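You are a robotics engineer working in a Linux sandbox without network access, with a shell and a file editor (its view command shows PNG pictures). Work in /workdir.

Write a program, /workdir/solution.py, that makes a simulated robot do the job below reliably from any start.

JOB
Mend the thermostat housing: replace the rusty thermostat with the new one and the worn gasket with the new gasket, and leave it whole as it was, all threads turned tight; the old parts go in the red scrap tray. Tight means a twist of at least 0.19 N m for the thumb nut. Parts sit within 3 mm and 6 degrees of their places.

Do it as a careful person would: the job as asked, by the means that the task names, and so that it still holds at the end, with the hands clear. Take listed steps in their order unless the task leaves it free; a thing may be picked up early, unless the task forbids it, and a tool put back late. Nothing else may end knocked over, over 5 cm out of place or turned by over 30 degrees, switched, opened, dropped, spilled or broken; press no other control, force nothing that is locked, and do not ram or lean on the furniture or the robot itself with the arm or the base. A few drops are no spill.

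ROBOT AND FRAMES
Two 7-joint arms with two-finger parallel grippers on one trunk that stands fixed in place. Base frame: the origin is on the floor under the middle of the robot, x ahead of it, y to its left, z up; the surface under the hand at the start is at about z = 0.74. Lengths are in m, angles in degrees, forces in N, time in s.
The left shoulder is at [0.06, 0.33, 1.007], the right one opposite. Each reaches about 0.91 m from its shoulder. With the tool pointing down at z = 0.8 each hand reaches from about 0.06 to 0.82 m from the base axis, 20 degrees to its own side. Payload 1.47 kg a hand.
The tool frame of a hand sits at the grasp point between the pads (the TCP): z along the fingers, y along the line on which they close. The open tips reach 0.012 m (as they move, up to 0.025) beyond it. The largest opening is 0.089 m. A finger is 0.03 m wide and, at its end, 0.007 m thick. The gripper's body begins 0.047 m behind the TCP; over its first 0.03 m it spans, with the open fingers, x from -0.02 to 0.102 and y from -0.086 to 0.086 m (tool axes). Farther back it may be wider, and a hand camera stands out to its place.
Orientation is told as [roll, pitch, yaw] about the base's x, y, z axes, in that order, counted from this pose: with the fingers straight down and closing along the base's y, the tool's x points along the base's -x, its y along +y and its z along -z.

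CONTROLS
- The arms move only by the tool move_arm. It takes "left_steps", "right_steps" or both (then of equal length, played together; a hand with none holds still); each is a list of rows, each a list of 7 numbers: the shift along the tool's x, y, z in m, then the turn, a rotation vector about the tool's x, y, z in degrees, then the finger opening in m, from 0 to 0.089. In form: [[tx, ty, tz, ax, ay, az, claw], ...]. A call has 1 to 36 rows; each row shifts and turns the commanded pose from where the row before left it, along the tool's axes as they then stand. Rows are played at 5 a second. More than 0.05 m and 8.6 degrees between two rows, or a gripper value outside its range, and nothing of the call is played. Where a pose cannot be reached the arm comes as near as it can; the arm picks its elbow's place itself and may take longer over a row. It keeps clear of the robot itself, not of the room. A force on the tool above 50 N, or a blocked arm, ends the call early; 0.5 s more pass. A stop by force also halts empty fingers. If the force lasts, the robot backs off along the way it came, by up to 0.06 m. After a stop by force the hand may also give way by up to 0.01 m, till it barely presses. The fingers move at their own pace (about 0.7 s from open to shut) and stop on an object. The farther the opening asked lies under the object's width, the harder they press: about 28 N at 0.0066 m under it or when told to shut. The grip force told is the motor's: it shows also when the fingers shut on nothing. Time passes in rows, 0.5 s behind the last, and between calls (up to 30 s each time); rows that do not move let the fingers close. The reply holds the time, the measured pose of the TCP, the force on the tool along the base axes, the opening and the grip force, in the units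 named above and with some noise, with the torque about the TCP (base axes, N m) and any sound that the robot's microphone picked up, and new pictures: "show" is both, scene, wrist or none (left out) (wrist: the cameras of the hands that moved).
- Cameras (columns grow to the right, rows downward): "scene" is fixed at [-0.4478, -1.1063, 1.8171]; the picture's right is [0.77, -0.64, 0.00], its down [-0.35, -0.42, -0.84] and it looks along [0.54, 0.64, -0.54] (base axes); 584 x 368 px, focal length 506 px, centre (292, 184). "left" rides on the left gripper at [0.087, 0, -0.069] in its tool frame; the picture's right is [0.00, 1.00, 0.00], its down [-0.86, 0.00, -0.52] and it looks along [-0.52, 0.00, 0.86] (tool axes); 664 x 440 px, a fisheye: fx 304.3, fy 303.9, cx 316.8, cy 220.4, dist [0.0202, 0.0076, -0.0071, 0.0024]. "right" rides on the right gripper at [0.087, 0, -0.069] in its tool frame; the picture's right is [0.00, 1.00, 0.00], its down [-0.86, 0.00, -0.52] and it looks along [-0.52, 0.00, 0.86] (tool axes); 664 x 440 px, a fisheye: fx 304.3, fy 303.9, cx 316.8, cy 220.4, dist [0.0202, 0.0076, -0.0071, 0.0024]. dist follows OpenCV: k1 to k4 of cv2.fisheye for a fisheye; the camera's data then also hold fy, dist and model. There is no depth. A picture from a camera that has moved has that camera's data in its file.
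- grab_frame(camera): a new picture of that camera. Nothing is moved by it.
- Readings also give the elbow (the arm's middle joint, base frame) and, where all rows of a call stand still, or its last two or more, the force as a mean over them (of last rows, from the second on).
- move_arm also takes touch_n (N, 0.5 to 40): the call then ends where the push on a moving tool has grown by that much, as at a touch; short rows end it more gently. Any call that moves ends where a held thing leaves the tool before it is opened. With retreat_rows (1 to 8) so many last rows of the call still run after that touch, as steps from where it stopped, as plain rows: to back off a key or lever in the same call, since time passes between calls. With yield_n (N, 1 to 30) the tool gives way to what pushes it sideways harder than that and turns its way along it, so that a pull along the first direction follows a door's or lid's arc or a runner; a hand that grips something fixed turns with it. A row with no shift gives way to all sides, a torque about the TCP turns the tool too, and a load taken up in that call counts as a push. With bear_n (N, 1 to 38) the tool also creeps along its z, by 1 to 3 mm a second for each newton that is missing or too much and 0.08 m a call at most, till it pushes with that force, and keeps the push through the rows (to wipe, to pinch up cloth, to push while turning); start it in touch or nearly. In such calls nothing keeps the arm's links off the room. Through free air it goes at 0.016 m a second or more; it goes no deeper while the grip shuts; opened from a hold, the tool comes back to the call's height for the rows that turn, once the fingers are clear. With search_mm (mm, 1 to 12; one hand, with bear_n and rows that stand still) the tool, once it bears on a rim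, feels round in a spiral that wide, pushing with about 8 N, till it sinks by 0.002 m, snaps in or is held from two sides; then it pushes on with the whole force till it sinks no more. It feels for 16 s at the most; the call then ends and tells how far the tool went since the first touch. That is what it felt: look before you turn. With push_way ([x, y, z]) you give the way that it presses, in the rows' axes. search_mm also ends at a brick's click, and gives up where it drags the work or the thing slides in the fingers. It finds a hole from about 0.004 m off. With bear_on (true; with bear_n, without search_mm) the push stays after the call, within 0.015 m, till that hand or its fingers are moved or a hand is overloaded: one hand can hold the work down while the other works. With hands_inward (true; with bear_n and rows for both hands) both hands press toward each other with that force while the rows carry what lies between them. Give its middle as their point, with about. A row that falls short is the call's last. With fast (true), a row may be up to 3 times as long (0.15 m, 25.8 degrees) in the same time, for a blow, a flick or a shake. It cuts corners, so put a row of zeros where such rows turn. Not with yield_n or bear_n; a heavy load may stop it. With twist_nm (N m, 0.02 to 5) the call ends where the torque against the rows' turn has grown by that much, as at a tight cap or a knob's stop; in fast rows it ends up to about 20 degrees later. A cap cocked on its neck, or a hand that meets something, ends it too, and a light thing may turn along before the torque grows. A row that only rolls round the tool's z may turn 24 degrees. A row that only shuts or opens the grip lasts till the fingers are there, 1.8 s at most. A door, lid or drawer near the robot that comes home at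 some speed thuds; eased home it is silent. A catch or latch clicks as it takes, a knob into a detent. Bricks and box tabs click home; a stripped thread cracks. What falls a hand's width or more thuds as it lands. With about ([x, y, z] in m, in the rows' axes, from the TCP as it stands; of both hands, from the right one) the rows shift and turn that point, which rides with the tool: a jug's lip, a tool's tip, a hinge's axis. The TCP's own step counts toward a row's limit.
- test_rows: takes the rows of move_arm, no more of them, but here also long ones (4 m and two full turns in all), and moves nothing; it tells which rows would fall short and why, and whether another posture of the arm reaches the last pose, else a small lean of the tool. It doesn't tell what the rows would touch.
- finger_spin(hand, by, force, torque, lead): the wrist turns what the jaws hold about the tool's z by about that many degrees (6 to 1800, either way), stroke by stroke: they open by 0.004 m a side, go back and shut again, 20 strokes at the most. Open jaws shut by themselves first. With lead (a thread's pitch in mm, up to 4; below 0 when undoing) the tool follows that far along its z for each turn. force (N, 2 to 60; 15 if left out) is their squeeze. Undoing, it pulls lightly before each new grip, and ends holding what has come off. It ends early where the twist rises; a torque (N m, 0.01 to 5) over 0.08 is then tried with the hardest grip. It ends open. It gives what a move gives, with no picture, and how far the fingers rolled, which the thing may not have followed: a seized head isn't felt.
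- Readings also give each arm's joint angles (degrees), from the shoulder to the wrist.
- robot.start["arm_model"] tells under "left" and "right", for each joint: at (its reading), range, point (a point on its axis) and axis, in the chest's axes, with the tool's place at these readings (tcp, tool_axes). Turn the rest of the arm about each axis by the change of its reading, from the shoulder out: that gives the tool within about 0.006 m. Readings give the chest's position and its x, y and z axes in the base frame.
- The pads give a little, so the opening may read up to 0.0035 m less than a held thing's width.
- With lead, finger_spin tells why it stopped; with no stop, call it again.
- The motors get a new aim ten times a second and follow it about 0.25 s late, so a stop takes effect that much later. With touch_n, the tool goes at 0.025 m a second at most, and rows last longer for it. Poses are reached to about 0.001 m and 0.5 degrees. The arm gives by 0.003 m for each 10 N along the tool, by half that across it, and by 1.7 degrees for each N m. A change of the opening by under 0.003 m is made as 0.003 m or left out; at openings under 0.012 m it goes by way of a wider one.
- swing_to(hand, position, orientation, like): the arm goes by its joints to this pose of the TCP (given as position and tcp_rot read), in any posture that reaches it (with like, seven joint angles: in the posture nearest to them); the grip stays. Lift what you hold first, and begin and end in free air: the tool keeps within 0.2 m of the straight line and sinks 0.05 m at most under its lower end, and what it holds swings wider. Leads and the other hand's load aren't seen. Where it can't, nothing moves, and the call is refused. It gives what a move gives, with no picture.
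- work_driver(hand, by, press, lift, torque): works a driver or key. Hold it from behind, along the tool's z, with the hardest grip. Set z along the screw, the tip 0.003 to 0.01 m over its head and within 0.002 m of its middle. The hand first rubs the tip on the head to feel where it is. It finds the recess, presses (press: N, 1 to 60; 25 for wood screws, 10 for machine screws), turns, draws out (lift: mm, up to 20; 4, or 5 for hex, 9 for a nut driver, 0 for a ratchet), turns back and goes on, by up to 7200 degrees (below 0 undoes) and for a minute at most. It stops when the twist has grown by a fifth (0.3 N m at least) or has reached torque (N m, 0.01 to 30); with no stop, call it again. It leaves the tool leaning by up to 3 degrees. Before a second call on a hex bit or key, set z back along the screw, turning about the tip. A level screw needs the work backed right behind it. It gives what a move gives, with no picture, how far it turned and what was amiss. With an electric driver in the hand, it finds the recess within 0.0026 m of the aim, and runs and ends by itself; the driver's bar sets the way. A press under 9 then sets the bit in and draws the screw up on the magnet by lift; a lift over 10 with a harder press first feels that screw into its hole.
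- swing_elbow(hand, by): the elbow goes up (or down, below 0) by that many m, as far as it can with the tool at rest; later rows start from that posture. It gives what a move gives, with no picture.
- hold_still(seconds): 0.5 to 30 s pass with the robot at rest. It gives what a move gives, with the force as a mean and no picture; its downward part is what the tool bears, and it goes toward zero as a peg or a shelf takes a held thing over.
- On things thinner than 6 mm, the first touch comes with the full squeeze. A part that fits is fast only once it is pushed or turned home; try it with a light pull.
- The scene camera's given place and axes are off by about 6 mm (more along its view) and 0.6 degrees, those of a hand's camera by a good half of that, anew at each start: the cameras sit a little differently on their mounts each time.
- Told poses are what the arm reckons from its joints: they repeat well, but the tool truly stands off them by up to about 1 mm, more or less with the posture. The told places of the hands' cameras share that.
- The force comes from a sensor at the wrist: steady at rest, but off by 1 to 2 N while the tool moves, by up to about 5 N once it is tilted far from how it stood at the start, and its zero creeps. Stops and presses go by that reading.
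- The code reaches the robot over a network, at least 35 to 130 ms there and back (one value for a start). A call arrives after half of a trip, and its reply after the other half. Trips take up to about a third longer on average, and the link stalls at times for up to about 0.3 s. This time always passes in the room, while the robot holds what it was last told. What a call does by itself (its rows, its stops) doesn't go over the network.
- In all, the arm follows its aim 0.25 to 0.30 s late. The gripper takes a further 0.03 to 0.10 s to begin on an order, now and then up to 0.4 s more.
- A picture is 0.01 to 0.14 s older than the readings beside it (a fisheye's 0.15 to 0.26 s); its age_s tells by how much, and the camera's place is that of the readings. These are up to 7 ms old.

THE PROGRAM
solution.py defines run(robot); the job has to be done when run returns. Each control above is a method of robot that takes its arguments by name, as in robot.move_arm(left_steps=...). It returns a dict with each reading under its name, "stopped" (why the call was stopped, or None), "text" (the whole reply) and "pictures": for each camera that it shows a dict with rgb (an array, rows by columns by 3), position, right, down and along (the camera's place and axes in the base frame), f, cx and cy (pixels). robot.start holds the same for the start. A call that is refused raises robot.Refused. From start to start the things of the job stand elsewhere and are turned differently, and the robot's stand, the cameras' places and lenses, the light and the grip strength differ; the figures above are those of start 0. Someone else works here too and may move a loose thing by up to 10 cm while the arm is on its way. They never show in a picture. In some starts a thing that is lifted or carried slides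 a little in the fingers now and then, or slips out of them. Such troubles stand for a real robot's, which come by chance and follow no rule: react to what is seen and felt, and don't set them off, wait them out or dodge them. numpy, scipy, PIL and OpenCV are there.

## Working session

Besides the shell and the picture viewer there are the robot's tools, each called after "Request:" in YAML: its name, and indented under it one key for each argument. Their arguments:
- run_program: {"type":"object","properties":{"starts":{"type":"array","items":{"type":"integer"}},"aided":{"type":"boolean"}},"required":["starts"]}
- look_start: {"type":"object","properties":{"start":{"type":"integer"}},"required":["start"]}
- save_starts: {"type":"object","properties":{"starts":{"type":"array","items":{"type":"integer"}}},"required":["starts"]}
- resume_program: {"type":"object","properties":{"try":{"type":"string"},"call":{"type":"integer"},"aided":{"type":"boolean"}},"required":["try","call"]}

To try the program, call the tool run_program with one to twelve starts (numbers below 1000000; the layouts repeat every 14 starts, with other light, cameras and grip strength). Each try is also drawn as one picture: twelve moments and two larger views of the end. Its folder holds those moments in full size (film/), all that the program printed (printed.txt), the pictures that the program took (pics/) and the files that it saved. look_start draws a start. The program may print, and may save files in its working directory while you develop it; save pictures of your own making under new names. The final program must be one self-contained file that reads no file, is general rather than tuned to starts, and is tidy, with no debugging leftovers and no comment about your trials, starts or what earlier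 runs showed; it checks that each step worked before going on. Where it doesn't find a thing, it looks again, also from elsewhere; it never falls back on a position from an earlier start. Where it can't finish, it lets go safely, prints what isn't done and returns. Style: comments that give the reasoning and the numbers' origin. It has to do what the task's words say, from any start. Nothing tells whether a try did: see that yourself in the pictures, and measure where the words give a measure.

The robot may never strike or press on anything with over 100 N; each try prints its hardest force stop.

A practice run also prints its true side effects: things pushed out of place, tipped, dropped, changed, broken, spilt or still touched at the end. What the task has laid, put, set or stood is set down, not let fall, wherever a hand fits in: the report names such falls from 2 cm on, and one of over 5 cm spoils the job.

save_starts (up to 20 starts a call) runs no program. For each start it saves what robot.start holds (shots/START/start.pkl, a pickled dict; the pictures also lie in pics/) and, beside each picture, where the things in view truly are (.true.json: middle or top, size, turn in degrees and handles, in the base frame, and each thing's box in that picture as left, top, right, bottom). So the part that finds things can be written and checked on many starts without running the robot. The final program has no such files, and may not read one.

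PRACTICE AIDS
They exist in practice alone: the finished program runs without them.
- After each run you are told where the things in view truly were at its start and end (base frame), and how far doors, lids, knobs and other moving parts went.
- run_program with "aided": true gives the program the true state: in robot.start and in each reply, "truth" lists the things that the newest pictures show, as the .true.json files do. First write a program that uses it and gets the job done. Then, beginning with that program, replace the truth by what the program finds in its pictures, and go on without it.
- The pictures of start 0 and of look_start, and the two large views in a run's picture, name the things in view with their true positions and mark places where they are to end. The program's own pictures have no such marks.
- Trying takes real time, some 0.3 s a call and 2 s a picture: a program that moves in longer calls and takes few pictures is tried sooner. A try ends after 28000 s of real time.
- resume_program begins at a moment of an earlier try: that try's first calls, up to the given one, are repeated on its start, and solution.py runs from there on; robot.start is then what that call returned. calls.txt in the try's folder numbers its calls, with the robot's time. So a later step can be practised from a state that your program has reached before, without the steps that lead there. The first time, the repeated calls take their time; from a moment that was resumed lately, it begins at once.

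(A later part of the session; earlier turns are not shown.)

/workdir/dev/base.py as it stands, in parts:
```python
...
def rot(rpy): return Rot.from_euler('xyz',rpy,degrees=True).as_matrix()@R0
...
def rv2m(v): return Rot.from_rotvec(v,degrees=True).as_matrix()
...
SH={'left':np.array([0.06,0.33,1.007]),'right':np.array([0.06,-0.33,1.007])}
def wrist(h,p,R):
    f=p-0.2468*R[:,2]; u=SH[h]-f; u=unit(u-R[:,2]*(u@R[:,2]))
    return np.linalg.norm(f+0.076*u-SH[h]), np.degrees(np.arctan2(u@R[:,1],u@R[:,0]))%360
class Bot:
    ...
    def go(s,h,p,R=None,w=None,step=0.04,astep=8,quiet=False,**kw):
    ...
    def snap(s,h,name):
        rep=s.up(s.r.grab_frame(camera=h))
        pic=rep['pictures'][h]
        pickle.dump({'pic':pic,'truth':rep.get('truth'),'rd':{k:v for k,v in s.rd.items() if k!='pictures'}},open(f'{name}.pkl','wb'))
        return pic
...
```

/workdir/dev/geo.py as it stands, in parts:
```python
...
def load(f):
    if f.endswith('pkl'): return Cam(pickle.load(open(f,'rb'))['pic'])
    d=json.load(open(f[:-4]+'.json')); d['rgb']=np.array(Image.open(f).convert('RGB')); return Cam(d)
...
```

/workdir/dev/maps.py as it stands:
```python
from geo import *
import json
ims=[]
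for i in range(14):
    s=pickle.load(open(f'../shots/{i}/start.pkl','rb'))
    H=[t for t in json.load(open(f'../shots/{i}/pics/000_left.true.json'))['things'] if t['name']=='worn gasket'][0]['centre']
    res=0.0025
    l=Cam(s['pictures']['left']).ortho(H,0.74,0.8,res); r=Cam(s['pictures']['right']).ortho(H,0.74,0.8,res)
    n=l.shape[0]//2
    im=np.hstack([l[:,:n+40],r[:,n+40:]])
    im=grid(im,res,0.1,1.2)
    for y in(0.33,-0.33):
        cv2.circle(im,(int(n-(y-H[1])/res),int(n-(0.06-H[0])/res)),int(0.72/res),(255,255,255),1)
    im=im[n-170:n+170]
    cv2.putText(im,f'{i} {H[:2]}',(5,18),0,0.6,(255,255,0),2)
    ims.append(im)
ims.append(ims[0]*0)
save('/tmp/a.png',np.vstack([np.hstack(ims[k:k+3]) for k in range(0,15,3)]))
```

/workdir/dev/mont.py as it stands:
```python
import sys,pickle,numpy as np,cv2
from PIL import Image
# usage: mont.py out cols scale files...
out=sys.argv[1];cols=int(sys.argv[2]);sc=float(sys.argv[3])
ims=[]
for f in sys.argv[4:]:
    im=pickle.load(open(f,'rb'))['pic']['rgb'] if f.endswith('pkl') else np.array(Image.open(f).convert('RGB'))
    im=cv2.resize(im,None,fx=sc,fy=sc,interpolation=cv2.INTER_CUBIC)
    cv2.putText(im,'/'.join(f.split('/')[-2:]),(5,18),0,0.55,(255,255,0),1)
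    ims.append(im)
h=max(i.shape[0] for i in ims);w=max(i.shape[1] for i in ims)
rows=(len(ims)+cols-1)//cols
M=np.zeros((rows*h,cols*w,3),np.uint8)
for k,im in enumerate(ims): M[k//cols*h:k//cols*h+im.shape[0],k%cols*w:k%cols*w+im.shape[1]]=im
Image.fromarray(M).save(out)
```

```bash
cd /workdir; python - <<'EOF'
import json,glob,pickle,numpy as np
for i in range(14):
    T={}
    for f in glob.glob(f'shots/{i}/pics/*.true.json'):
        for t in json.load(open(f))['things']:
            if 'centre' in t: T[t['name']]=t
    H=np.array(T['worn gasket']['centre']); s=pickle.load(open(f'shots/{i}/start.pkl','rb'))
    print(i,'H',H[:2],'L',s['left_position'],s['left_tcp_rot'],'R',s['right_position'],s['right_tcp_rot'])
    for n in ('thermostat leaflet','new thermostat','new gasket','red scrap tray','ribbed board','belt pulley'):
        t=T.get(n)
        if t: print('     ',n[-10:],np.round(np.array(t['centre'])-[H[0],H[1],0],3),t['yaw'],t['tilt'],t['size'] if 'leaf' in n or i==0 else '',t['foot_top_z'] if 'gask' in n else '',end=';')
    print()
    print('   others',[k for k in T if k not in('thermostat leaflet','new thermostat','new gasket','red scrap tray','ribbed board','belt pulley','worn gasket','thumb nut','water outlet','drilled block')])
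EOF
cd dev; python maps.py
```

```text
0 H [0.645 0.12 ] L [0.3963, 0.239, 1.1067] [0.0, -0.1, 0.1] R [0.3852, -0.0701, 1.1323] [0.0, 0.0, 0.0]
      thermostat [-0.206 -0.177  0.763] 178.0 0 [0.054, 0.054, 0.047] ;      new gasket [-0.158 -0.465  0.746] -150.0 0 [0.138, 0.112, 0.012] [0.74, 0.752];      scrap tray [-0.078  0.299  0.752] -60.0 0 [0.22, 0.15, 0.024] ;      bbed board [-0.146 -0.37   0.748] -69.0 0 [0.09, 0.084, 0.016] ;
   others []
1 H [ 0.595 -0.03 ] L [0.3756, 0.1119, 1.1181] [0.0, 0.0, 0.1] R [0.3172, -0.2295, 1.1383] [0.0, 0.1, 0.1]
      thermostat [ 0.073 -0.239  0.763] -130.0 0  ;      new gasket [ 0.01  -0.421  0.758] 163.0 12  [0.737, 0.78];      scrap tray [-0.009  0.247  0.752] -69.0 0  ;
   others []
2 H [0.645 0.02 ] L [0.376, 0.1097, 1.1609] [0.0, 0.0, 0.1] R [0.3574, -0.1587, 1.0988] [0.1, 0.0, 0.1]
      thermostat [-0.179 -0.092  0.763] -80.0 0  ;      new gasket [ 0.016 -0.452  0.756] -80.0 8  [0.739, 0.772];      elt pulley [-0.128 -0.4    0.749] -92.0 0  ;
   others []
3 H [ 0.545 -0.03 ] L [0.364, 0.1447, 1.1165] [0.0, 0.0, 0.1] R [0.357, -0.1631, 1.1589] [0.1, -0.1, 0.0]
      thermostat [ 0.102 -0.089  0.763] -93.0 0  ;      new gasket [-0.201 -0.275  0.756] 22.0 12  [0.732, 0.781];      scrap tray [0.03  0.241 0.752] -126.0 0  ;
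   others []
4 H [0.595 0.17 ] L [0.3686, 0.2798, 1.1027] [0.0, 0.0, 0.0] R [0.3808, -0.0916, 1.1133] [0.0, 0.0, 0.0]
      thermostat [-0.11  -0.082  0.763] -166.0 0  ;      new gasket [ 0.033 -0.435  0.757] -63.0 11  [0.74, 0.774];      scrap tray [-0.033  0.25   0.752] -50.0 0  ;      elt pulley [-0.128 -0.4    0.749] -92.0 0  ;
   others []
5 H [ 0.545 -0.03 ] L [0.3738, 0.1177, 1.1655] [0.0, -0.1, 0.0] R [0.3327, -0.2065, 1.1839] [0.0, 0.0, 0.0]
      thermostat [ 0.066 -0.196  0.763] -79.0 0  ;      new gasket [ 0.051 -0.443  0.757] 90.0 10  [0.735, 0.778];
   others []
6 H [0.645 0.17 ] L [0.4004, 0.232, 1.1029] [0.0, 0.0, 0.0] R [0.3825, -0.0847, 1.1827] [0.0, 0.0, 0.0]
      thermostat [-0.179 -0.117  0.763] 147.0 0  ;      new gasket [ 0.033 -0.412  0.757] 103.0 9  [0.74, 0.773];
   others []
7 H [0.645 0.17 ] L [0.3362, 0.2015, 1.1629] [0.0, 0.0, 0.1] R [0.3854, -0.0709, 1.1053] [0.0, 0.0, 0.0]
      thermostat [-0.144 -0.132  0.763] 118.0 0  ;      new gasket [ 0.116 -0.416  0.757] 158.0 12  [0.733, 0.781];      elt pulley [-0.128 -0.4    0.749] -92.0 0  ;
   others []
8 H [0.595 0.07 ] L [0.3996, 0.2348, 1.1052] [0.0, 0.1, 0.1] R [0.3768, -0.1039, 1.1128] [0.0, 0.1, 0.1]
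      thermostat [-0.185 -0.154  0.763] -2.0 0  ;      new gasket [ 0.138 -0.434  0.755] -59.0 8  [0.736, 0.773];      scrap tray [0.008 0.248 0.752] -77.0 0  ;      elt pulley [-0.128 -0.4    0.749] -92.0 0  ;
   others []
9 H [ 0.595 -0.03 ] L [0.3834, 0.0804, 1.0836] [0.0, 0.0, 0.0] R [0.3902, -0.2482, 1.1046] [0.0, -0.1, 0.1]
      thermostat [-0.11  -0.325  0.763] 122.0 0  ;      new gasket [-0.053 -0.47   0.762] 105.0 13  [0.738, 0.785];      elt pulley [-0.1   -0.47   0.749] -69.0 0  ;
   others []
10 H [0.695 0.12 ] L [0.3374, 0.1993, 1.1316] [0.0, 0.0, 0.0] R [0.369, -0.1318, 1.1739] [0.0, 0.0, 0.0]
      thermostat [ 0.104 -0.105  0.763] 4.0 0  ;      new gasket [ 0.042 -0.396  0.762] -70.0 0  [0.756, 0.768];
   others []
11 H [0.595 0.02 ] L [0.3732, 0.1176, 1.1448] [0.0, 0.0, 0.0] R [0.3653, -0.1405, 1.1612] [0.0, 0.0, 0.0]
      thermostat [-0.169 -0.12   0.763] -71.0 0  ;      new gasket [-0.039 -0.409  0.757] 34.0 12  [0.733, 0.781];
   others []
12 H [0.695 0.17 ] L [0.3878, 0.2525, 1.1102] [-0.1, -0.1, 0.1] R [0.3782, -0.101, 1.0847] [0.0, 0.0, 0.0]
      thermostat [-0.246 -0.158  0.763] -144.0 0  ;      new gasket [ 0.107 -0.411  0.757] 39.0 13  [0.732, 0.782];      elt pulley [-0.128 -0.4    0.749] -92.0 0  ;
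   others []
13 H [ 0.645 -0.03 ] L [0.3754, 0.1125, 1.1689] [0.0, 0.0, 0.1] R [0.3935, -0.2434, 1.0825] [0.0, 0.1, 0.1]
      thermostat [-0.144 -0.162  0.763] -157.0 0  ;      new gasket [-0.033 -0.406  0.758] 137.0 11  [0.737, 0.78];      elt pulley [-0.128 -0.4    0.749] -92.0 0  ;
   others []
```

View /tmp/a.png

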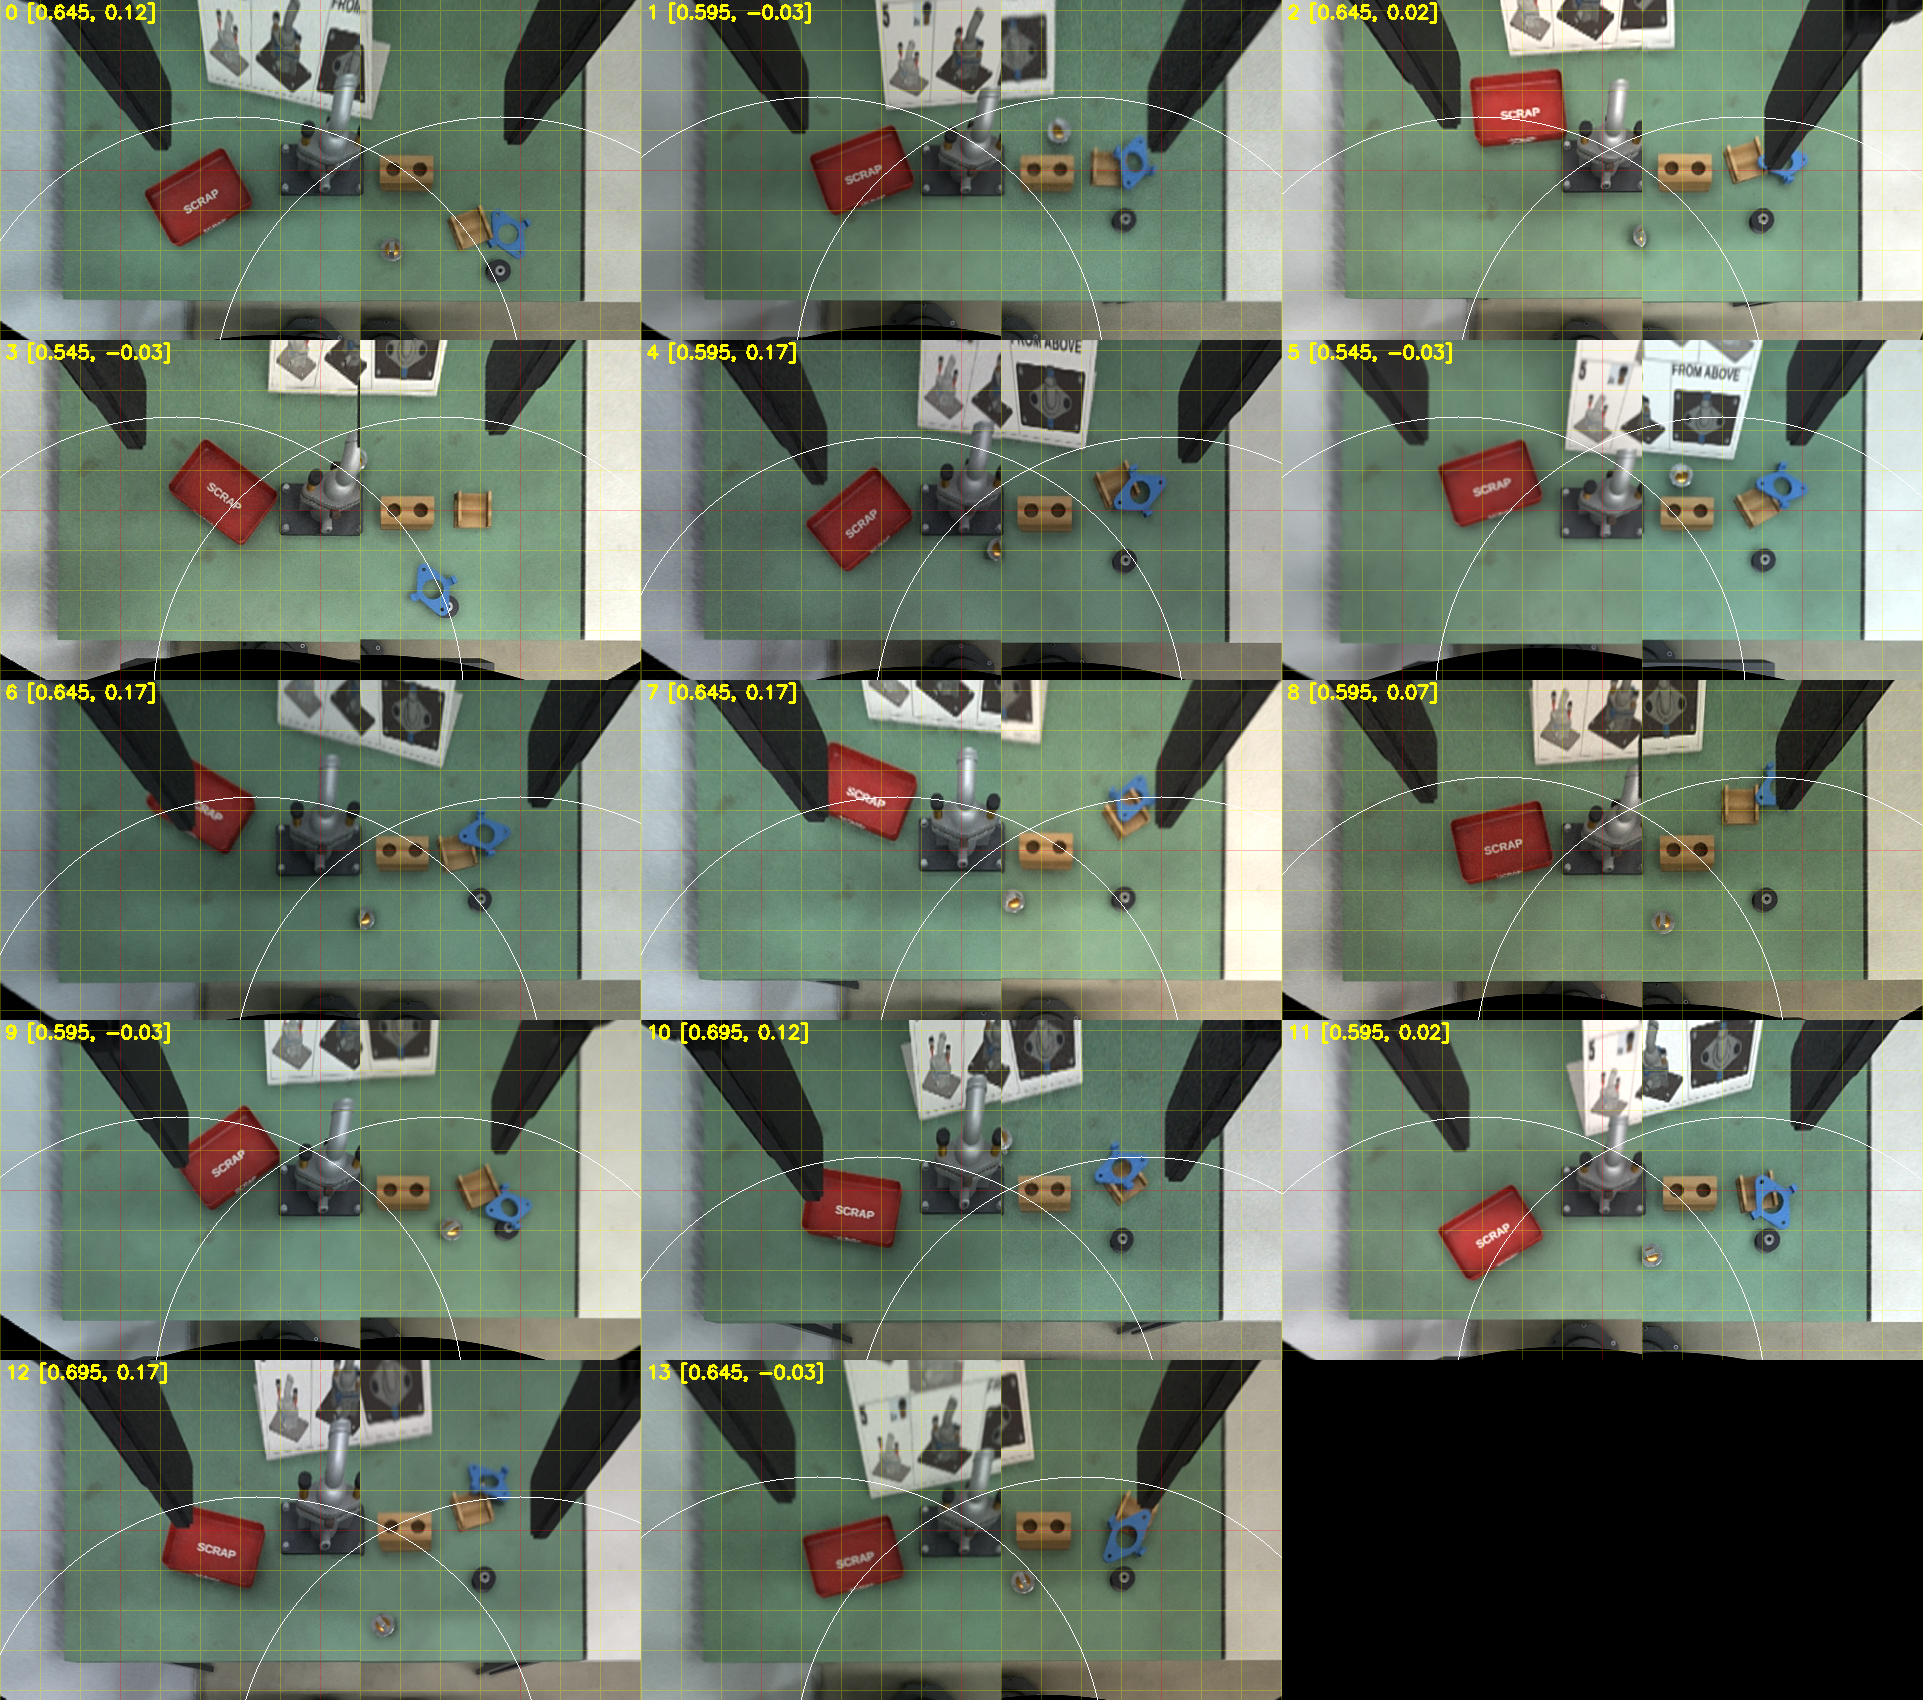

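```bash
cd /workdir; cat dev/base.py > solution.py; cat >> solution.py <<'EOF'
def feas(h,p,yaw,tilt=0):
    p=np.array(p,float); az=np.arctan2(p[1]-SH[h][1],p[0]-SH[h][0]); o=np.array([np.cos(az),np.sin(az),0])
    for k in range(80):
        t=min(tilt+k*2,max(tilt,16)); q=p-o*max(0,k-8)*0.005
        R=rv2m(np.cross(o,[0,0,1])*t)@rot([0,0,yaw])
        d,w=wrist(h,q,R)
        if d<0.63: break
    if w<15: R=R@rv2m([0,0,w-15])
    if w>345: R=R@rv2m([0,0,w-345])
    return q,R
def run(robot):
    b=Bot(robot); t0=time.time(); T={}
    def note():
        for t in b.last.get('truth',[]):
            if 'centre' in t: T[t['name']]=t
    note()
    H=np.array(T['worn gasket']['centre']); H[2]=0
    def view(h,name,p,yaw,tilt=0,w=0.089):
        try:
            b.go(h,*feas(h,p,yaw,tilt),w=w,step=0.048,astep=8.5); b.snap(h,name); note()
        except RuntimeError: pass
    b.go('right',[0.35,-0.36,1.08],[0,0,-60])
    h='left'
    view(h,'ls0',H+[-0.08,0.28,1.08],40,10)
    view(h,'lc0',H+[-0.02,-0.02,0.98],60)
    view(h,'lc1',H+[-0.02,0,0.98],170)
    view(h,'lc2',H+[-0.02,0.02,0.98],280)
    b.go('left',[0.35,0.36,1.08],[0,0,60])
    h='right'
    view(h,'rs0',H+[-0.05,-0.40,1.08],-20,10)
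    view(h,'rc0',H+[-0.02,0,0.98],-30)
    view(h,'rc1',H+[-0.02,0,0.98],-150)
    view(h,'rc2',H+[-0.02,-0.04,0.98],-270)
    G=np.array(T['new gasket']['centre']); y=T['new gasket']['yaw']
    b.go(h,b.cmd[h][0]*[1,1,0]+[0,0,1.0])
    view(h,'g0',G*[1,1,0]+[0,0,1.0],y+90)
    G=np.array(T['new gasket']['centre'])
    a=np.radians(y+90)
    view(h,'g1',G+[0.05*np.cos(a),0.05*np.sin(a),0.10],y+90,w=0.034)
    b.go(h,b.cmd[h][0]+[-0.02,0,0.1])
    N=np.array(T['new thermostat']['centre'])
    view(h,'t0',N*[1,1,0]+[-0.03,-0.02,0.97],-30,w=0.04)
    N=np.array(T['new thermostat']['centre'])
    if N[0]<H[0]: view(h,'t1',N+[0,0,0.11],(T['new thermostat']['yaw']%180)-180,w=0.03)
    print('real',time.time()-t0)
EOF
```

```text
(no output)
```

Request:
run_program:
  starts: [1,2,3,4]
  aided: true

```text
start 1: the program ran to its end; ended at 47 s after 26 calls; force stops 0; side effects: pressed on wallx+ with the arm or base; picture: runs/012_start1/film.png
truly, at the start (base frame, m): new thermostat middle [0.668, -0.269, 0.763], turned -130.0 degrees; new gasket middle [0.605, -0.451, 0.758], turned 163.0 degrees; water outlet middle [0.6, -0.03, 0.855], turned -90.0 degrees; thumb nut middle [0.595, 0.024, 0.834], turned -90.0 degrees; thumb nut middle [0.595, -0.084, 0.834], turned -90.0 degrees; worn gasket middle [0.595, -0.03, 0.81], turned -90.0 degrees; red scrap tray top [0.586, 0.217, 0.744], turned -69.0 degrees; red scrap tray middle [0.586, 0.217, 0.752], turned -69.0 degrees
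truly, at the end (base frame, m): new thermostat middle [0.668, -0.269, 0.763], turned -130.0 degrees; new gasket middle [0.605, -0.451, 0.758], turned 163.0 degrees; water outlet middle [0.6, -0.03, 0.855], turned -90.0 degrees; thumb nut middle [0.595, 0.024, 0.834], turned -90.0 degrees; thumb nut middle [0.595, -0.084, 0.834], turned -90.0 degrees; worn gasket middle [0.595, -0.03, 0.81], turned -90.0 degrees; red scrap tray top [0.586, 0.217, 0.744], turned -69.0 degrees; drilled block middle [0.575, -0.24, 0.756], turned -90.0 degrees; ribbed board middle [0.597, -0.393, 0.748], turned -92.0 degrees; belt pulley middle [0.467, -0.43, 0.749], turned -92.0 degrees; thermostat leaflet middle [0.862, -0.04, 0.873], turned -85.0 degrees; red scrap tray middle [0.586, 0.217, 0.752], turned -69.0 degrees
8  J [45.4, 36.0, -14.5, 65.3, 8.5, 79.5, -88.0] wr [ 0.605 96.422] 7.6
go left [ 0.575 -0.03   0.98 ] [  0.   0. 170.] err [ 0.6 -0.6 -0.3] [ 0.1  0.1 -0. ] F [0.0, 0.1, 0.0] w 0.0888  J [55.7, 36.2, -32.2, 69.3, 18.6, 79.6, 15.3] wr [  0.594 204.955] 11.6
go left [ 0.575 -0.01   0.98 ] [  0.   0. -80.] err [0.6 0.2 0. ] [-0.   0.1 -0.1] F [0.2, -0.3, -0.2] w 0.0888  J [67.0, 39.7, -52.4, 73.1, 30.8, 81.5, 116.8] wr [  0.584 313.433] 15.0
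go left [0.35 0.36 1.08] [ 0.  0. 60.] err [ 17.5 -33.7  -2.2] [-0.6 -0.7 15.7] F [-0.4, -0.1, 0.3] w 0.0888 stopped in row 28 (left hand): the arm was blocked; the commanded pose J [77.6, -60.4, -42.7, 126.0, -37.4, 102.1, -60.9] wr [ 0.386 54.094] 22.8
go right [ 0.545 -0.43   1.08 ] [  2.6  -9.7 -26.9] err [-152.4   53.9   -1.2] [  4.7   7.2 -25.7] F [-0.1, 0.0, 0.2] w 0.0888 stopped in row 3 (left hand): the arm was blocked (forearm on somethin J [42.2, -38.7, -34.9, 125.4, -21.5, 86.1, -113.1] wr [  0.484 345.   ] 24.3
go right [ 0.575 -0.03   0.98 ] [  0.   0. -30.] err [0.3 1.  0.5] [-0.3 -0.2  0.1] F [0.2, -0.3, 0.1] w 0.0888  J [54.5, 28.0, -32.1, 81.5, 14.6, 74.7, -128.5] wr [  0.565 299.778] 28.1
go right [ 0.575 -0.03   0.98 ] [   0.    0. -150.] err [0.1 0.8 0.7] [ 0.1 -0.   0. ] F [-0.2, 0.1, -0.2] w 0.0888  J [67.6, 34.3, -52.6, 80.9, 27.3, 78.0, -15.7] wr [  0.565 179.778] 31.7
go right [ 0.575 -0.07   0.98 ] [ 0.  0. 90.] err [0.4 0.5 0. ] [0.1 0.  0.1] F [0.2, -0.1, 0.0] w 0.0888  J [77.8, 43.2, -74.9, 85.6, 41.8, 82.9, 91.8] wr [ 0.547 63.213] 35.5
go right [ 0.575 -0.07   1.   ] [ 0.  0. 90.] err [-0.3  1.5  1.1] [ 0.1 -0.1  0.1] F [0.0, 0.1, -0.6] w 0.0888  J [77.1, 42.0, -75.2, 82.9, 40.6, 85.4, 92.8] wr [ 0.555 63.213] 36.4
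go right [ 0.605 -0.451  1.   ] [   0.    0. -107.] err [0.4 0.8 0.9] [-0.1  0.1  0.3] F [0.0, -0.1, 0.1] w 0.0888  J [29.9, 24.1, -52.6, 89.9, 19.4, 75.8, -98.4] wr [  0.539 265.518] 41.1
go right [ 0.5904 -0.4988  0.858 ] [   0.    0. -107.] err [1.2 0.2 0.9] [-0.1  0.  -0.2] F [-0.2, -0.3, 0.4] w 0.034  J [23.3, 32.5, -48.0, 103.4, 28.3, 57.0, -109.0] wr [  0.49  270.656] 42.6
go right [ 0.5704 -0.4988  0.958 ] [   0.    0. -107.] err [0.9 0.8 1.3] [-0.1 -0.1 -0.2] F [-0.1, -0.3, -0.1] w 0.034  J [29.4, 21.2, -55.0, 101.1, 18.7, 67.4, -103.9] wr [  0.502 271.302] 44.0
go right [ 0.638 -0.289  0.97 ] [  0.   0. -30.] err [0.6 0.2 0.5] [-0.3 -0.1  0.1] F [-0.1, -0.3, -0.4] w 0.04  J [31.8, 24.8, -34.6, 88.3, 14.3, 71.4, -155.0] wr [  0.545 325.943] 46.6
real 62.385456800460815

start 2: the program ran to its end; ended at 53 s after 29 calls; force stops 0; side effects: none; picture: runs/012_start2/film.png
truly, at the start (base frame, m): new thermostat middle [0.466, -0.072, 0.763], turned -80.0 degrees; new gasket middle [0.661, -0.432, 0.756], turned -80.0 degrees; water outlet middle [0.65, 0.02, 0.855], turned -90.0 degrees; thumb nut middle [0.645, 0.074, 0.834], turned -90.0 degrees; thumb nut middle [0.645, -0.034, 0.834], turned -90.0 degrees; worn gasket middle [0.645, 0.02, 0.81], turned -90.0 degrees; red scrap tray top [0.777, 0.227, 0.744], turned -84.0 degrees; drilled block middle [0.625, -0.19, 0.756], turned -90.0 degrees; belt pulley middle [0.517, -0.38, 0.749], turned -92.0 degrees
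truly, at the end (base frame, m): new thermostat middle [0.466, -0.072, 0.763], turned -80.0 degrees; new gasket middle [0.661, -0.432, 0.756], turned -80.0 degrees; water outlet middle [0.65, 0.02, 0.855], turned -90.0 degrees; thumb nut middle [0.645, 0.074, 0.834], turned -90.0 degrees; thumb nut middle [0.645, -0.034, 0.834], turned -90.0 degrees; worn gasket middle [0.645, 0.02, 0.81], turned -90.0 degrees; red scrap tray top [0.777, 0.227, 0.744], turned -84.0 degrees; drilled block middle [0.625, -0.19, 0.756], turned -90.0 degrees; belt pulley middle [0.517, -0.38, 0.749], turned -92.0 degrees; ribbed board middle [0.665, -0.342, 0.748], turned -72.0 degrees
 -19.6, 57.8, 12.9, 82.7, -95.6] wr [ 0.619 90.288] 7.7
go left [0.625 0.02  0.98 ] [  0.   0. 170.] err [ 0.8  0.3 -0.1] [-0.  -0.2 -0.3] F [0.0, 0.0, 0.0] w 0.0889  J [50.0, 41.5, -37.0, 62.6, 23.7, 82.6, 7.2] wr [  0.609 198.752] 11.7
go left [0.625 0.04  0.98 ] [  0.   0. -80.] err [0.4 0.  0.2] [-0.1 -0.1  0. ] F [0.1, 0.0, 0.0] w 0.0889  J [58.9, 45.6, -56.0, 65.8, 36.5, 85.5, 109.6] wr [  0.601 307.17 ] 15.0
go left [0.35 0.36 1.08] [ 0.  0. 60.] err [1.  0.2 0.7] [-0.  -0.2 -0.3] F [-0.3, -0.2, -0.4] w 0.0889  J [77.1, -66.3, -41.2, 126.1, -39.7, 108.5, -77.5] wr [ 0.386 54.094] 21.2
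go right [ 0.595 -0.38   1.08 ] [  2.6  -9.7 -20.6] err [-0.1 -0.9  0.6] [ 0.   0.1 -0. ] F [-0.2, -0.2, -0.1] w 0.0889  J [52.3, 6.4, -61.1, 97.2, 6.5, 69.8, -169.5] wr [  0.518 345.   ] 23.0
go right [0.625 0.02  0.98 ] [  0.   0. -30.] err [-0.6 -1.1  1. ] [ 0.1 -0.   0.1] F [-0.2, 0.0, -0.3] w 0.0889  J [50.3, 48.2, -39.6, 51.6, 28.4, 87.8, -129.8] wr [  0.628 298.223] 26.3
go right [0.625 0.02  0.98 ] [   0.    0. -150.] err [-0.5 -0.4 -0.1] [-0.   0.1 -0.1] F [-0.4, -0.2, -0.1] w 0.0889  J [55.3, 53.4, -55.2, 50.0, 41.3, 91.9, -13.6] wr [  0.628 178.223] 30.8
go right [ 0.625 -0.02   0.98 ] [ 0.  0. 90.] err [-0.6  0.1 -0.2] [ 0.1  0.1 -0.2] F [0.0, 0.0, -0.2] w 0.0889  J [62.7, 55.5, -71.9, 60.4, 51.8, 93.3, 97.0] wr [ 0.609 61.248] 34.4
go right [ 0.625 -0.02   1.   ] [ 0.  0. 90.] err [-0.4 -1.1  0. ] [0.1 0.1 0. ] F [0.3, 0.1, -0.1] w 0.0889  J [60.5, 54.6, -71.4, 56.4, 51.0, 96.0, 98.0] wr [ 0.617 61.248] 35.3
go right [ 0.661 -0.432  1.   ] [ 0.  0. 10.] err [0.7 1.  0.2] [ 0.   0.  -0.1] F [-0.1, -0.2, -0.3] w 0.0889  J [33.8, 55.3, -83.3, 70.5, 55.2, 95.7, 133.7] wr [ 0.585 19.632] 38.7
go right [ 0.7102 -0.4233  0.856 ] [ 0.  0. 10.] err [-0.1 -0.4  0.2] [ 0.   0.  -0.1] F [0.0, 0.0, -0.1] w 0.0338  J [29.1, 67.6, -73.4, 68.9, 63.0, 83.8, 135.2] wr [ 0.589 18.167] 40.9
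go right [ 0.6902 -0.4233  0.956 ] [ 0.  0. 10.] err [-0.2  0.3  0.5] [-0.1 -0.  -0.1] F [0.3, 0.0, -0.3] w 0.0338  J [30.7, 60.6, -80.3, 66.8, 59.3, 93.3, 135.5] wr [ 0.594 18.422] 42.2
go right [ 0.436 -0.092  0.97 ] [  0.   0. -30.] err [-0.1 -0.2  1.6] [ 0.1 -0.   0. ] F [-0.1, 0.0, 0.2] w 0.0399  J [142.0, 12.8, -113.8, 121.3, 13.1, 64.4, -128.1] wr [  0.424 297.667] 51.1
go right [ 0.466 -0.072  0.873] [  0.   0. -80.] err [ 0.3 -0.3  0.5] [-0.3  0.1  0.1] F [-0.2, -0.3, 0.2] w 0.03  J [154.0, -18.2, -118.4, 121.5, -20.7, 51.8, -52.6] wr [  0.42  247.565] 53.0
real 68.09104013442993

start 3: the program ran to its end; ended at 45 s after 26 calls; force stops 0; side effects: none; picture: runs/012_start3/film.png
truly, at the start (base frame, m): new thermostat middle [0.647, -0.119, 0.763], turned -93.0 degrees; new gasket middle [0.344, -0.305, 0.756], turned 22.0 degrees; water outlet middle [0.55, -0.03, 0.855], turned -90.0 degrees; thumb nut middle [0.545, 0.024, 0.834], turned -90.0 degrees; thumb nut middle [0.545, -0.084, 0.834], turned -90.0 degrees; worn gasket middle [0.545, -0.03, 0.81], turned -90.0 degrees; red scrap tray top [0.575, 0.211, 0.744], turned -126.0 degrees; red scrap tray middle [0.575, 0.211, 0.752], turned -126.0 degrees; drilled block middle [0.525, -0.24, 0.756], turned -90.0 degrees
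truly, at the end (base frame, m): new thermostat middle [0.647, -0.119, 0.763], turned -93.0 degrees; new gasket middle [0.344, -0.305, 0.756], turned 22.0 degrees; water outlet middle [0.55, -0.03, 0.855], turned -90.0 degrees; thumb nut middle [0.545, 0.024, 0.834], turned -90.0 degrees; thumb nut middle [0.545, -0.084, 0.834], turned -90.0 degrees; worn gasket middle [0.545, -0.03, 0.81], turned -90.0 degrees; red scrap tray top [0.575, 0.211, 0.744], turned -126.0 degrees; drilled block middle [0.525, -0.24, 0.756], turned -90.0 degrees; thermostat leaflet middle [0.925, -0.106, 0.873], turned -91.0 degrees; ribbed board middle [0.54, -0.405, 0.748], turned -90.0 degrees; red scrap tray middle [0.575, 0.211, 0.752], turned -126.0 degrees; belt pulley middle [0.302, -0.341, 0.749], turned -93.0 degrees
60.] err [0.4 0.3 1.7] [ 0.  -0.1 -0. ] F [-0.1, 0.0, 0.0] w 0.0888  J [61.3, 28.3, -29.7, 80.2, 14.0, 75.1, -89.1] wr [ 0.569 99.256] 6.9
go left [ 0.525 -0.03   0.98 ] [  0.   0. 170.] err [0.6 0.  1.5] [-0.1 -0.1 -0. ] F [-0.2, 0.0, 0.3] w 0.0888  J [74.0, 30.7, -48.9, 83.7, 23.4, 76.0, 13.5] wr [  0.557 207.747] 10.4
go left [ 0.525 -0.01   0.98 ] [  0.   0. -80.] err [ 0.  -1.1  0.4] [ 0.   0.  -0.2] F [0.3, 0.2, 0.1] w 0.0888  J [85.2, 38.3, -68.7, 86.4, 35.9, 80.0, 114.2] wr [  0.546 316.174] 14.5
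go left [0.35 0.36 1.08] [ 0.  0. 60.] err [ 19.2 -54.8 -10.3] [-0.2 -0.5 24.3] F [-0.3, -2.0, -0.5] w 0.0888 stopped in row 27 (left hand): the arm was blocked (forearm on somethi J [93.7, -69.9, -44.0, 125.3, -44.6, 110.3, -39.5] wr [ 0.386 54.094] 21.3
go right [ 0.495 -0.43   1.08 ] [  2.6  -9.7 -28.2] err [-0.7 -0.2 -0.3] [ 0.3  0.4 -0. ] F [0.0, 0.0, -0.1] w 0.0888  J [60.1, -31.9, -56.7, 114.2, -29.9, 76.4, -141.1] wr [  0.447 345.   ] 22.7
go right [ 0.525 -0.03   0.98 ] [  0.   0. -30.] err [-0.6 -0.2 -0.1] [ 0.  -0.1 -0.1] F [0.0, -0.2, -0.1] w 0.0888  J [74.8, 22.2, -50.2, 94.8, 17.8, 71.3, -129.0] wr [  0.526 297.171] 25.2
go right [ 0.525 -0.03   0.98 ] [   0.    0. -150.] err [-0.7  0.2 -0.1] [0.1 0.  0. ] F [-0.1, -0.1, 0.2] w 0.0888  J [87.5, 33.5, -71.0, 93.5, 32.5, 76.7, -18.4] wr [  0.526 177.171] 29.0
go right [ 0.525 -0.07   0.98 ] [ 0.  0. 90.] err [-0.5 -0.1  0.4] [-0.   0.4 -0. ] F [-0.1, -0.2, -0.2] w 0.0888  J [92.5, 50.3, -91.7, 96.5, 50.3, 87.5, 86.5] wr [ 0.507 60.789] 32.7
go right [ 0.525 -0.07   1.   ] [ 0.  0. 90.] err [-0.7  0.7  0.1] [0.1 0.3 0.2] F [0.0, -0.2, 0.0] w 0.0888  J [92.1, 48.9, -92.5, 94.1, 48.9, 89.5, 87.2] wr [ 0.516 60.789] 33.7
go right [ 0.344 -0.305  1.   ] [  0.   0. 112.] err [-1.4  0.6 -0.5] [0.2 0.3 0. ] F [0.0, -0.1, -0.2] w 0.0888  J [126.7, 55.7, -139.0, 142.4, 33.0, 86.5, 38.3] wr [  0.318 106.969] 35.9
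go right [ 0.3253 -0.2586  0.856 ] [  0.   0. 112.] err [-1.3  0.5  0. ] [-0.1  0.3  0. ] F [0.0, 0.1, -0.1] w 0.0336  J [134.8, 57.4, -118.3, 159.9, 52.7, 68.5, 41.9] wr [ 0.221 96.944] 37.4
go right [ 0.3053 -0.2586  0.956 ] [  0.   0. 112.] err [-0.8 -0.2 -0.3] [ 0.  -0.1  0. ] F [-0.2, -0.6, -0.4] w 0.0336  J [137.8, 65.5, -136.5, 152.4, 38.9, 86.4, 44.4] wr [ 0.266 95.778] 38.8
go right [ 0.617 -0.139  0.97 ] [  0.   0. -30.] err [-0.5  0.7 -0.8] [-0.   0.1  0. ] F [-0.5, 0.4, 0.2] w 0.0396  J [155.9, -36.8, -119.7, 84.4, -32.1, 77.6, -111.8] wr [  0.554 311.073] 44.6
real 59.68151116371155

start 4: the program ran to its end; ended at 56 s after 28 calls; force stops 0; side effects: none; picture: runs/012_start4/film.png
truly, at the start (base frame, m): new thermostat middle [0.485, 0.088, 0.763], turned -166.0 degrees; new gasket middle [0.628, -0.265, 0.757], turned -63.0 degrees; water outlet middle [0.6, 0.17, 0.855], turned -90.0 degrees; thumb nut middle [0.595, 0.224, 0.834], turned -90.0 degrees; thumb nut middle [0.595, 0.116, 0.834], turned -90.0 degrees; worn gasket middle [0.595, 0.17, 0.81], turned -90.0 degrees; red scrap tray top [0.562, 0.42, 0.744], turned -50.0 degrees; belt pulley middle [0.467, -0.23, 0.749], turned -92.0 degrees; drilled block middle [0.575, -0.04, 0.756], turned -90.0 degrees; red scrap tray middle [0.562, 0.42, 0.752], turned -50.0 degrees
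truly, at the end (base frame, m): new thermostat middle [0.485, 0.088, 0.763], turned -166.0 degrees; new gasket middle [0.628, -0.265, 0.757], turned -63.0 degrees; water outlet middle [0.6, 0.17, 0.855], turned -90.0 degrees; thumb nut middle [0.595, 0.224, 0.834], turned -90.0 degrees; thumb nut middle [0.595, 0.116, 0.834], turned -90.0 degrees; worn gasket middle [0.595, 0.17, 0.81], turned -90.0 degrees; red scrap tray top [0.562, 0.42, 0.744], turned -50.0 degrees; drilled block middle [0.575, -0.04, 0.756], turned -90.0 degrees; belt pulley middle [0.467, -0.23, 0.749], turned -92.0 degrees; red scrap tray middle [0.562, 0.42, 0.752], turned -50.0 degrees; ribbed board middle [0.652, -0.212, 0.748], turned -67.0 degrees; thermostat leaflet middle [0.869, 0.059, 0.873], turned -98.0 degrees
50.0, 17.0, -35.7, 96.6, 10.5, 69.8, -108.1] wr [ 0.518 79.265] 6.9
go left [0.575 0.17  0.98 ] [  0.   0. 170.] err [-0.1 -0.6 -0.3] [-0.1 -0.1 -0.1] F [0.0, 0.1, -0.7] w 0.0888  J [62.6, 19.3, -52.4, 98.6, 16.3, 70.0, -4.1] wr [  0.513 187.259] 11.2
go left [0.575 0.19  0.98 ] [  0.   0. -80.] err [ 0.   0.3 -0.1] [-0.1 -0.1  0.1] F [0.4, -0.3, -0.2] w 0.0888  J [74.8, 29.0, -73.1, 99.0, 28.9, 73.9, 95.4] wr [  0.508 295.208] 14.6
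go left [0.35 0.36 1.08] [ 0.  0. 60.] err [0.5 0.2 0.8] [-0.2 -0.3 -0.2] F [-0.4, -0.3, -0.4] w 0.0888  J [86.1, -73.6, -40.6, 125.0, -44.0, 115.5, -70.4] wr [ 0.386 54.094] 21.0
go right [ 0.545 -0.23   1.08 ] [  5.3  -8.5 -20.4] err [-0.2 -1.  -0.1] [ 0.  -0.  -0.2] F [-0.3, 0.3, 0.1] w 0.0888  J [39.8, -5.9, -26.7, 106.9, -3.1, 68.3, -145.9] wr [  0.484 328.35 ] 23.5
go right [0.575 0.17  0.98 ] [ 11.6  -3.3 -30.3] err [-0.9 -0.1 -0.9] [0.  0.2 0. ] F [-0.2, 0.1, -0.1] w 0.0888  J [50.7, 44.6, -12.5, 54.7, 9.8, 69.7, -109.9] wr [  0.625 285.847] 26.3
go right [0.575 0.17  0.98 ] [  -3.    11.6 -150.3] err [-0.4 -1.2  0. ] [-0.1  0.1  0.1] F [0.2, 0.5, 0.0] w 0.0888  J [59.3, 47.2, -30.3, 53.9, 23.8, 71.9, 4.6] wr [  0.625 165.847] 30.1
go right [0.575 0.13  0.98 ] [-4.5 -4.  90.2] err [-0.6 -0.5 -0.6] [-0.1  0.1  0. ] F [-0.3, 0.1, -0.4] w 0.0888  J [63.4, 50.7, -46.8, 52.4, 35.7, 82.4, 118.0] wr [ 0.626 48.229] 34.8
go right [0.575 0.13  1.   ] [-4.5 -4.  90.2] err [-0.4 -0.7 -0.3] [ 0. -0.  0.] F [-0.3, 0.3, 0.2] w 0.0888  J [61.4, 51.0, -46.2, 47.5, 35.4, 85.9, 119.1] wr [ 0.633 48.229] 36.0
go right [ 0.628 -0.265  1.   ] [ 0.  0. 27.] err [-0.2  0.8 -1.1] [0.3 0.1 0.4] F [0.1, 0.6, -0.3] w 0.0888  J [56.2, 37.2, -70.3, 85.2, 35.3, 82.3, 137.6] wr [ 0.551 20.472] 38.5
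go right [ 0.6726 -0.2423  0.857 ] [ 0.  0. 27.] err [-0.4 -0.2 -0.5] [ 0.1  0.3 -0. ] F [-0.1, 0.1, -0.2] w 0.0336  J [48.3, 51.8, -59.3, 83.9, 45.8, 70.8, 136.2] wr [ 0.551 18.852] 40.9
go right [ 0.6526 -0.2423  0.957 ] [ 0.  0. 27.] err [ 0.   0.1 -1.1] [0. 0. 0.] F [-0.1, 0.2, -0.4] w 0.0339  J [52.1, 42.6, -64.7, 82.2, 38.5, 79.2, 139.4] wr [ 0.559 18.581] 43.1
go right [0.455 0.068 0.97 ] [  0.   0. -30.] err [-0.1 -0.1  0.1] [-0.1 -0.   0.1] F [0.2, 0.4, -0.2] w 0.0396  J [59.1, 18.0, -16.2, 94.1, 5.2, 68.7, -108.4] wr [  0.528 284.783] 51.2
go right [0.485 0.088 0.873] [   0.    0. -166.] err [ 0.2 -0.4 -0.6] [-0.2  0.   0.2] F [-0.1, 0.4, -0.1] w 0.03  J [72.1, 34.2, -34.8, 92.0, 21.5, 60.8, 17.1] wr [  0.532 149.476] 55.4
real 71.08475852012634
```

```bash
cd /workdir; ls runs; tail -qn1 runs/01[2-5]*/printed.txt
```

```text
002_start0
003_start0
004_start0
005_start0
006_start0
007_start0
008_start0
009_start0
010_start0
011_start0
012_start1
012_start2
012_start3
012_start4
real 62.385456800460815
real 68.09104013442993
real 59.68151116371155
real 71.08475852012634
```

```bash
cd /workdir; python dev/mont.py /tmp/m.png 3 1.0 runs/012_start4/{ls0,lc0,lc1,lc2,rs0,rc0,g1,t0,t1}.pkl
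```

```text
(no output)
```

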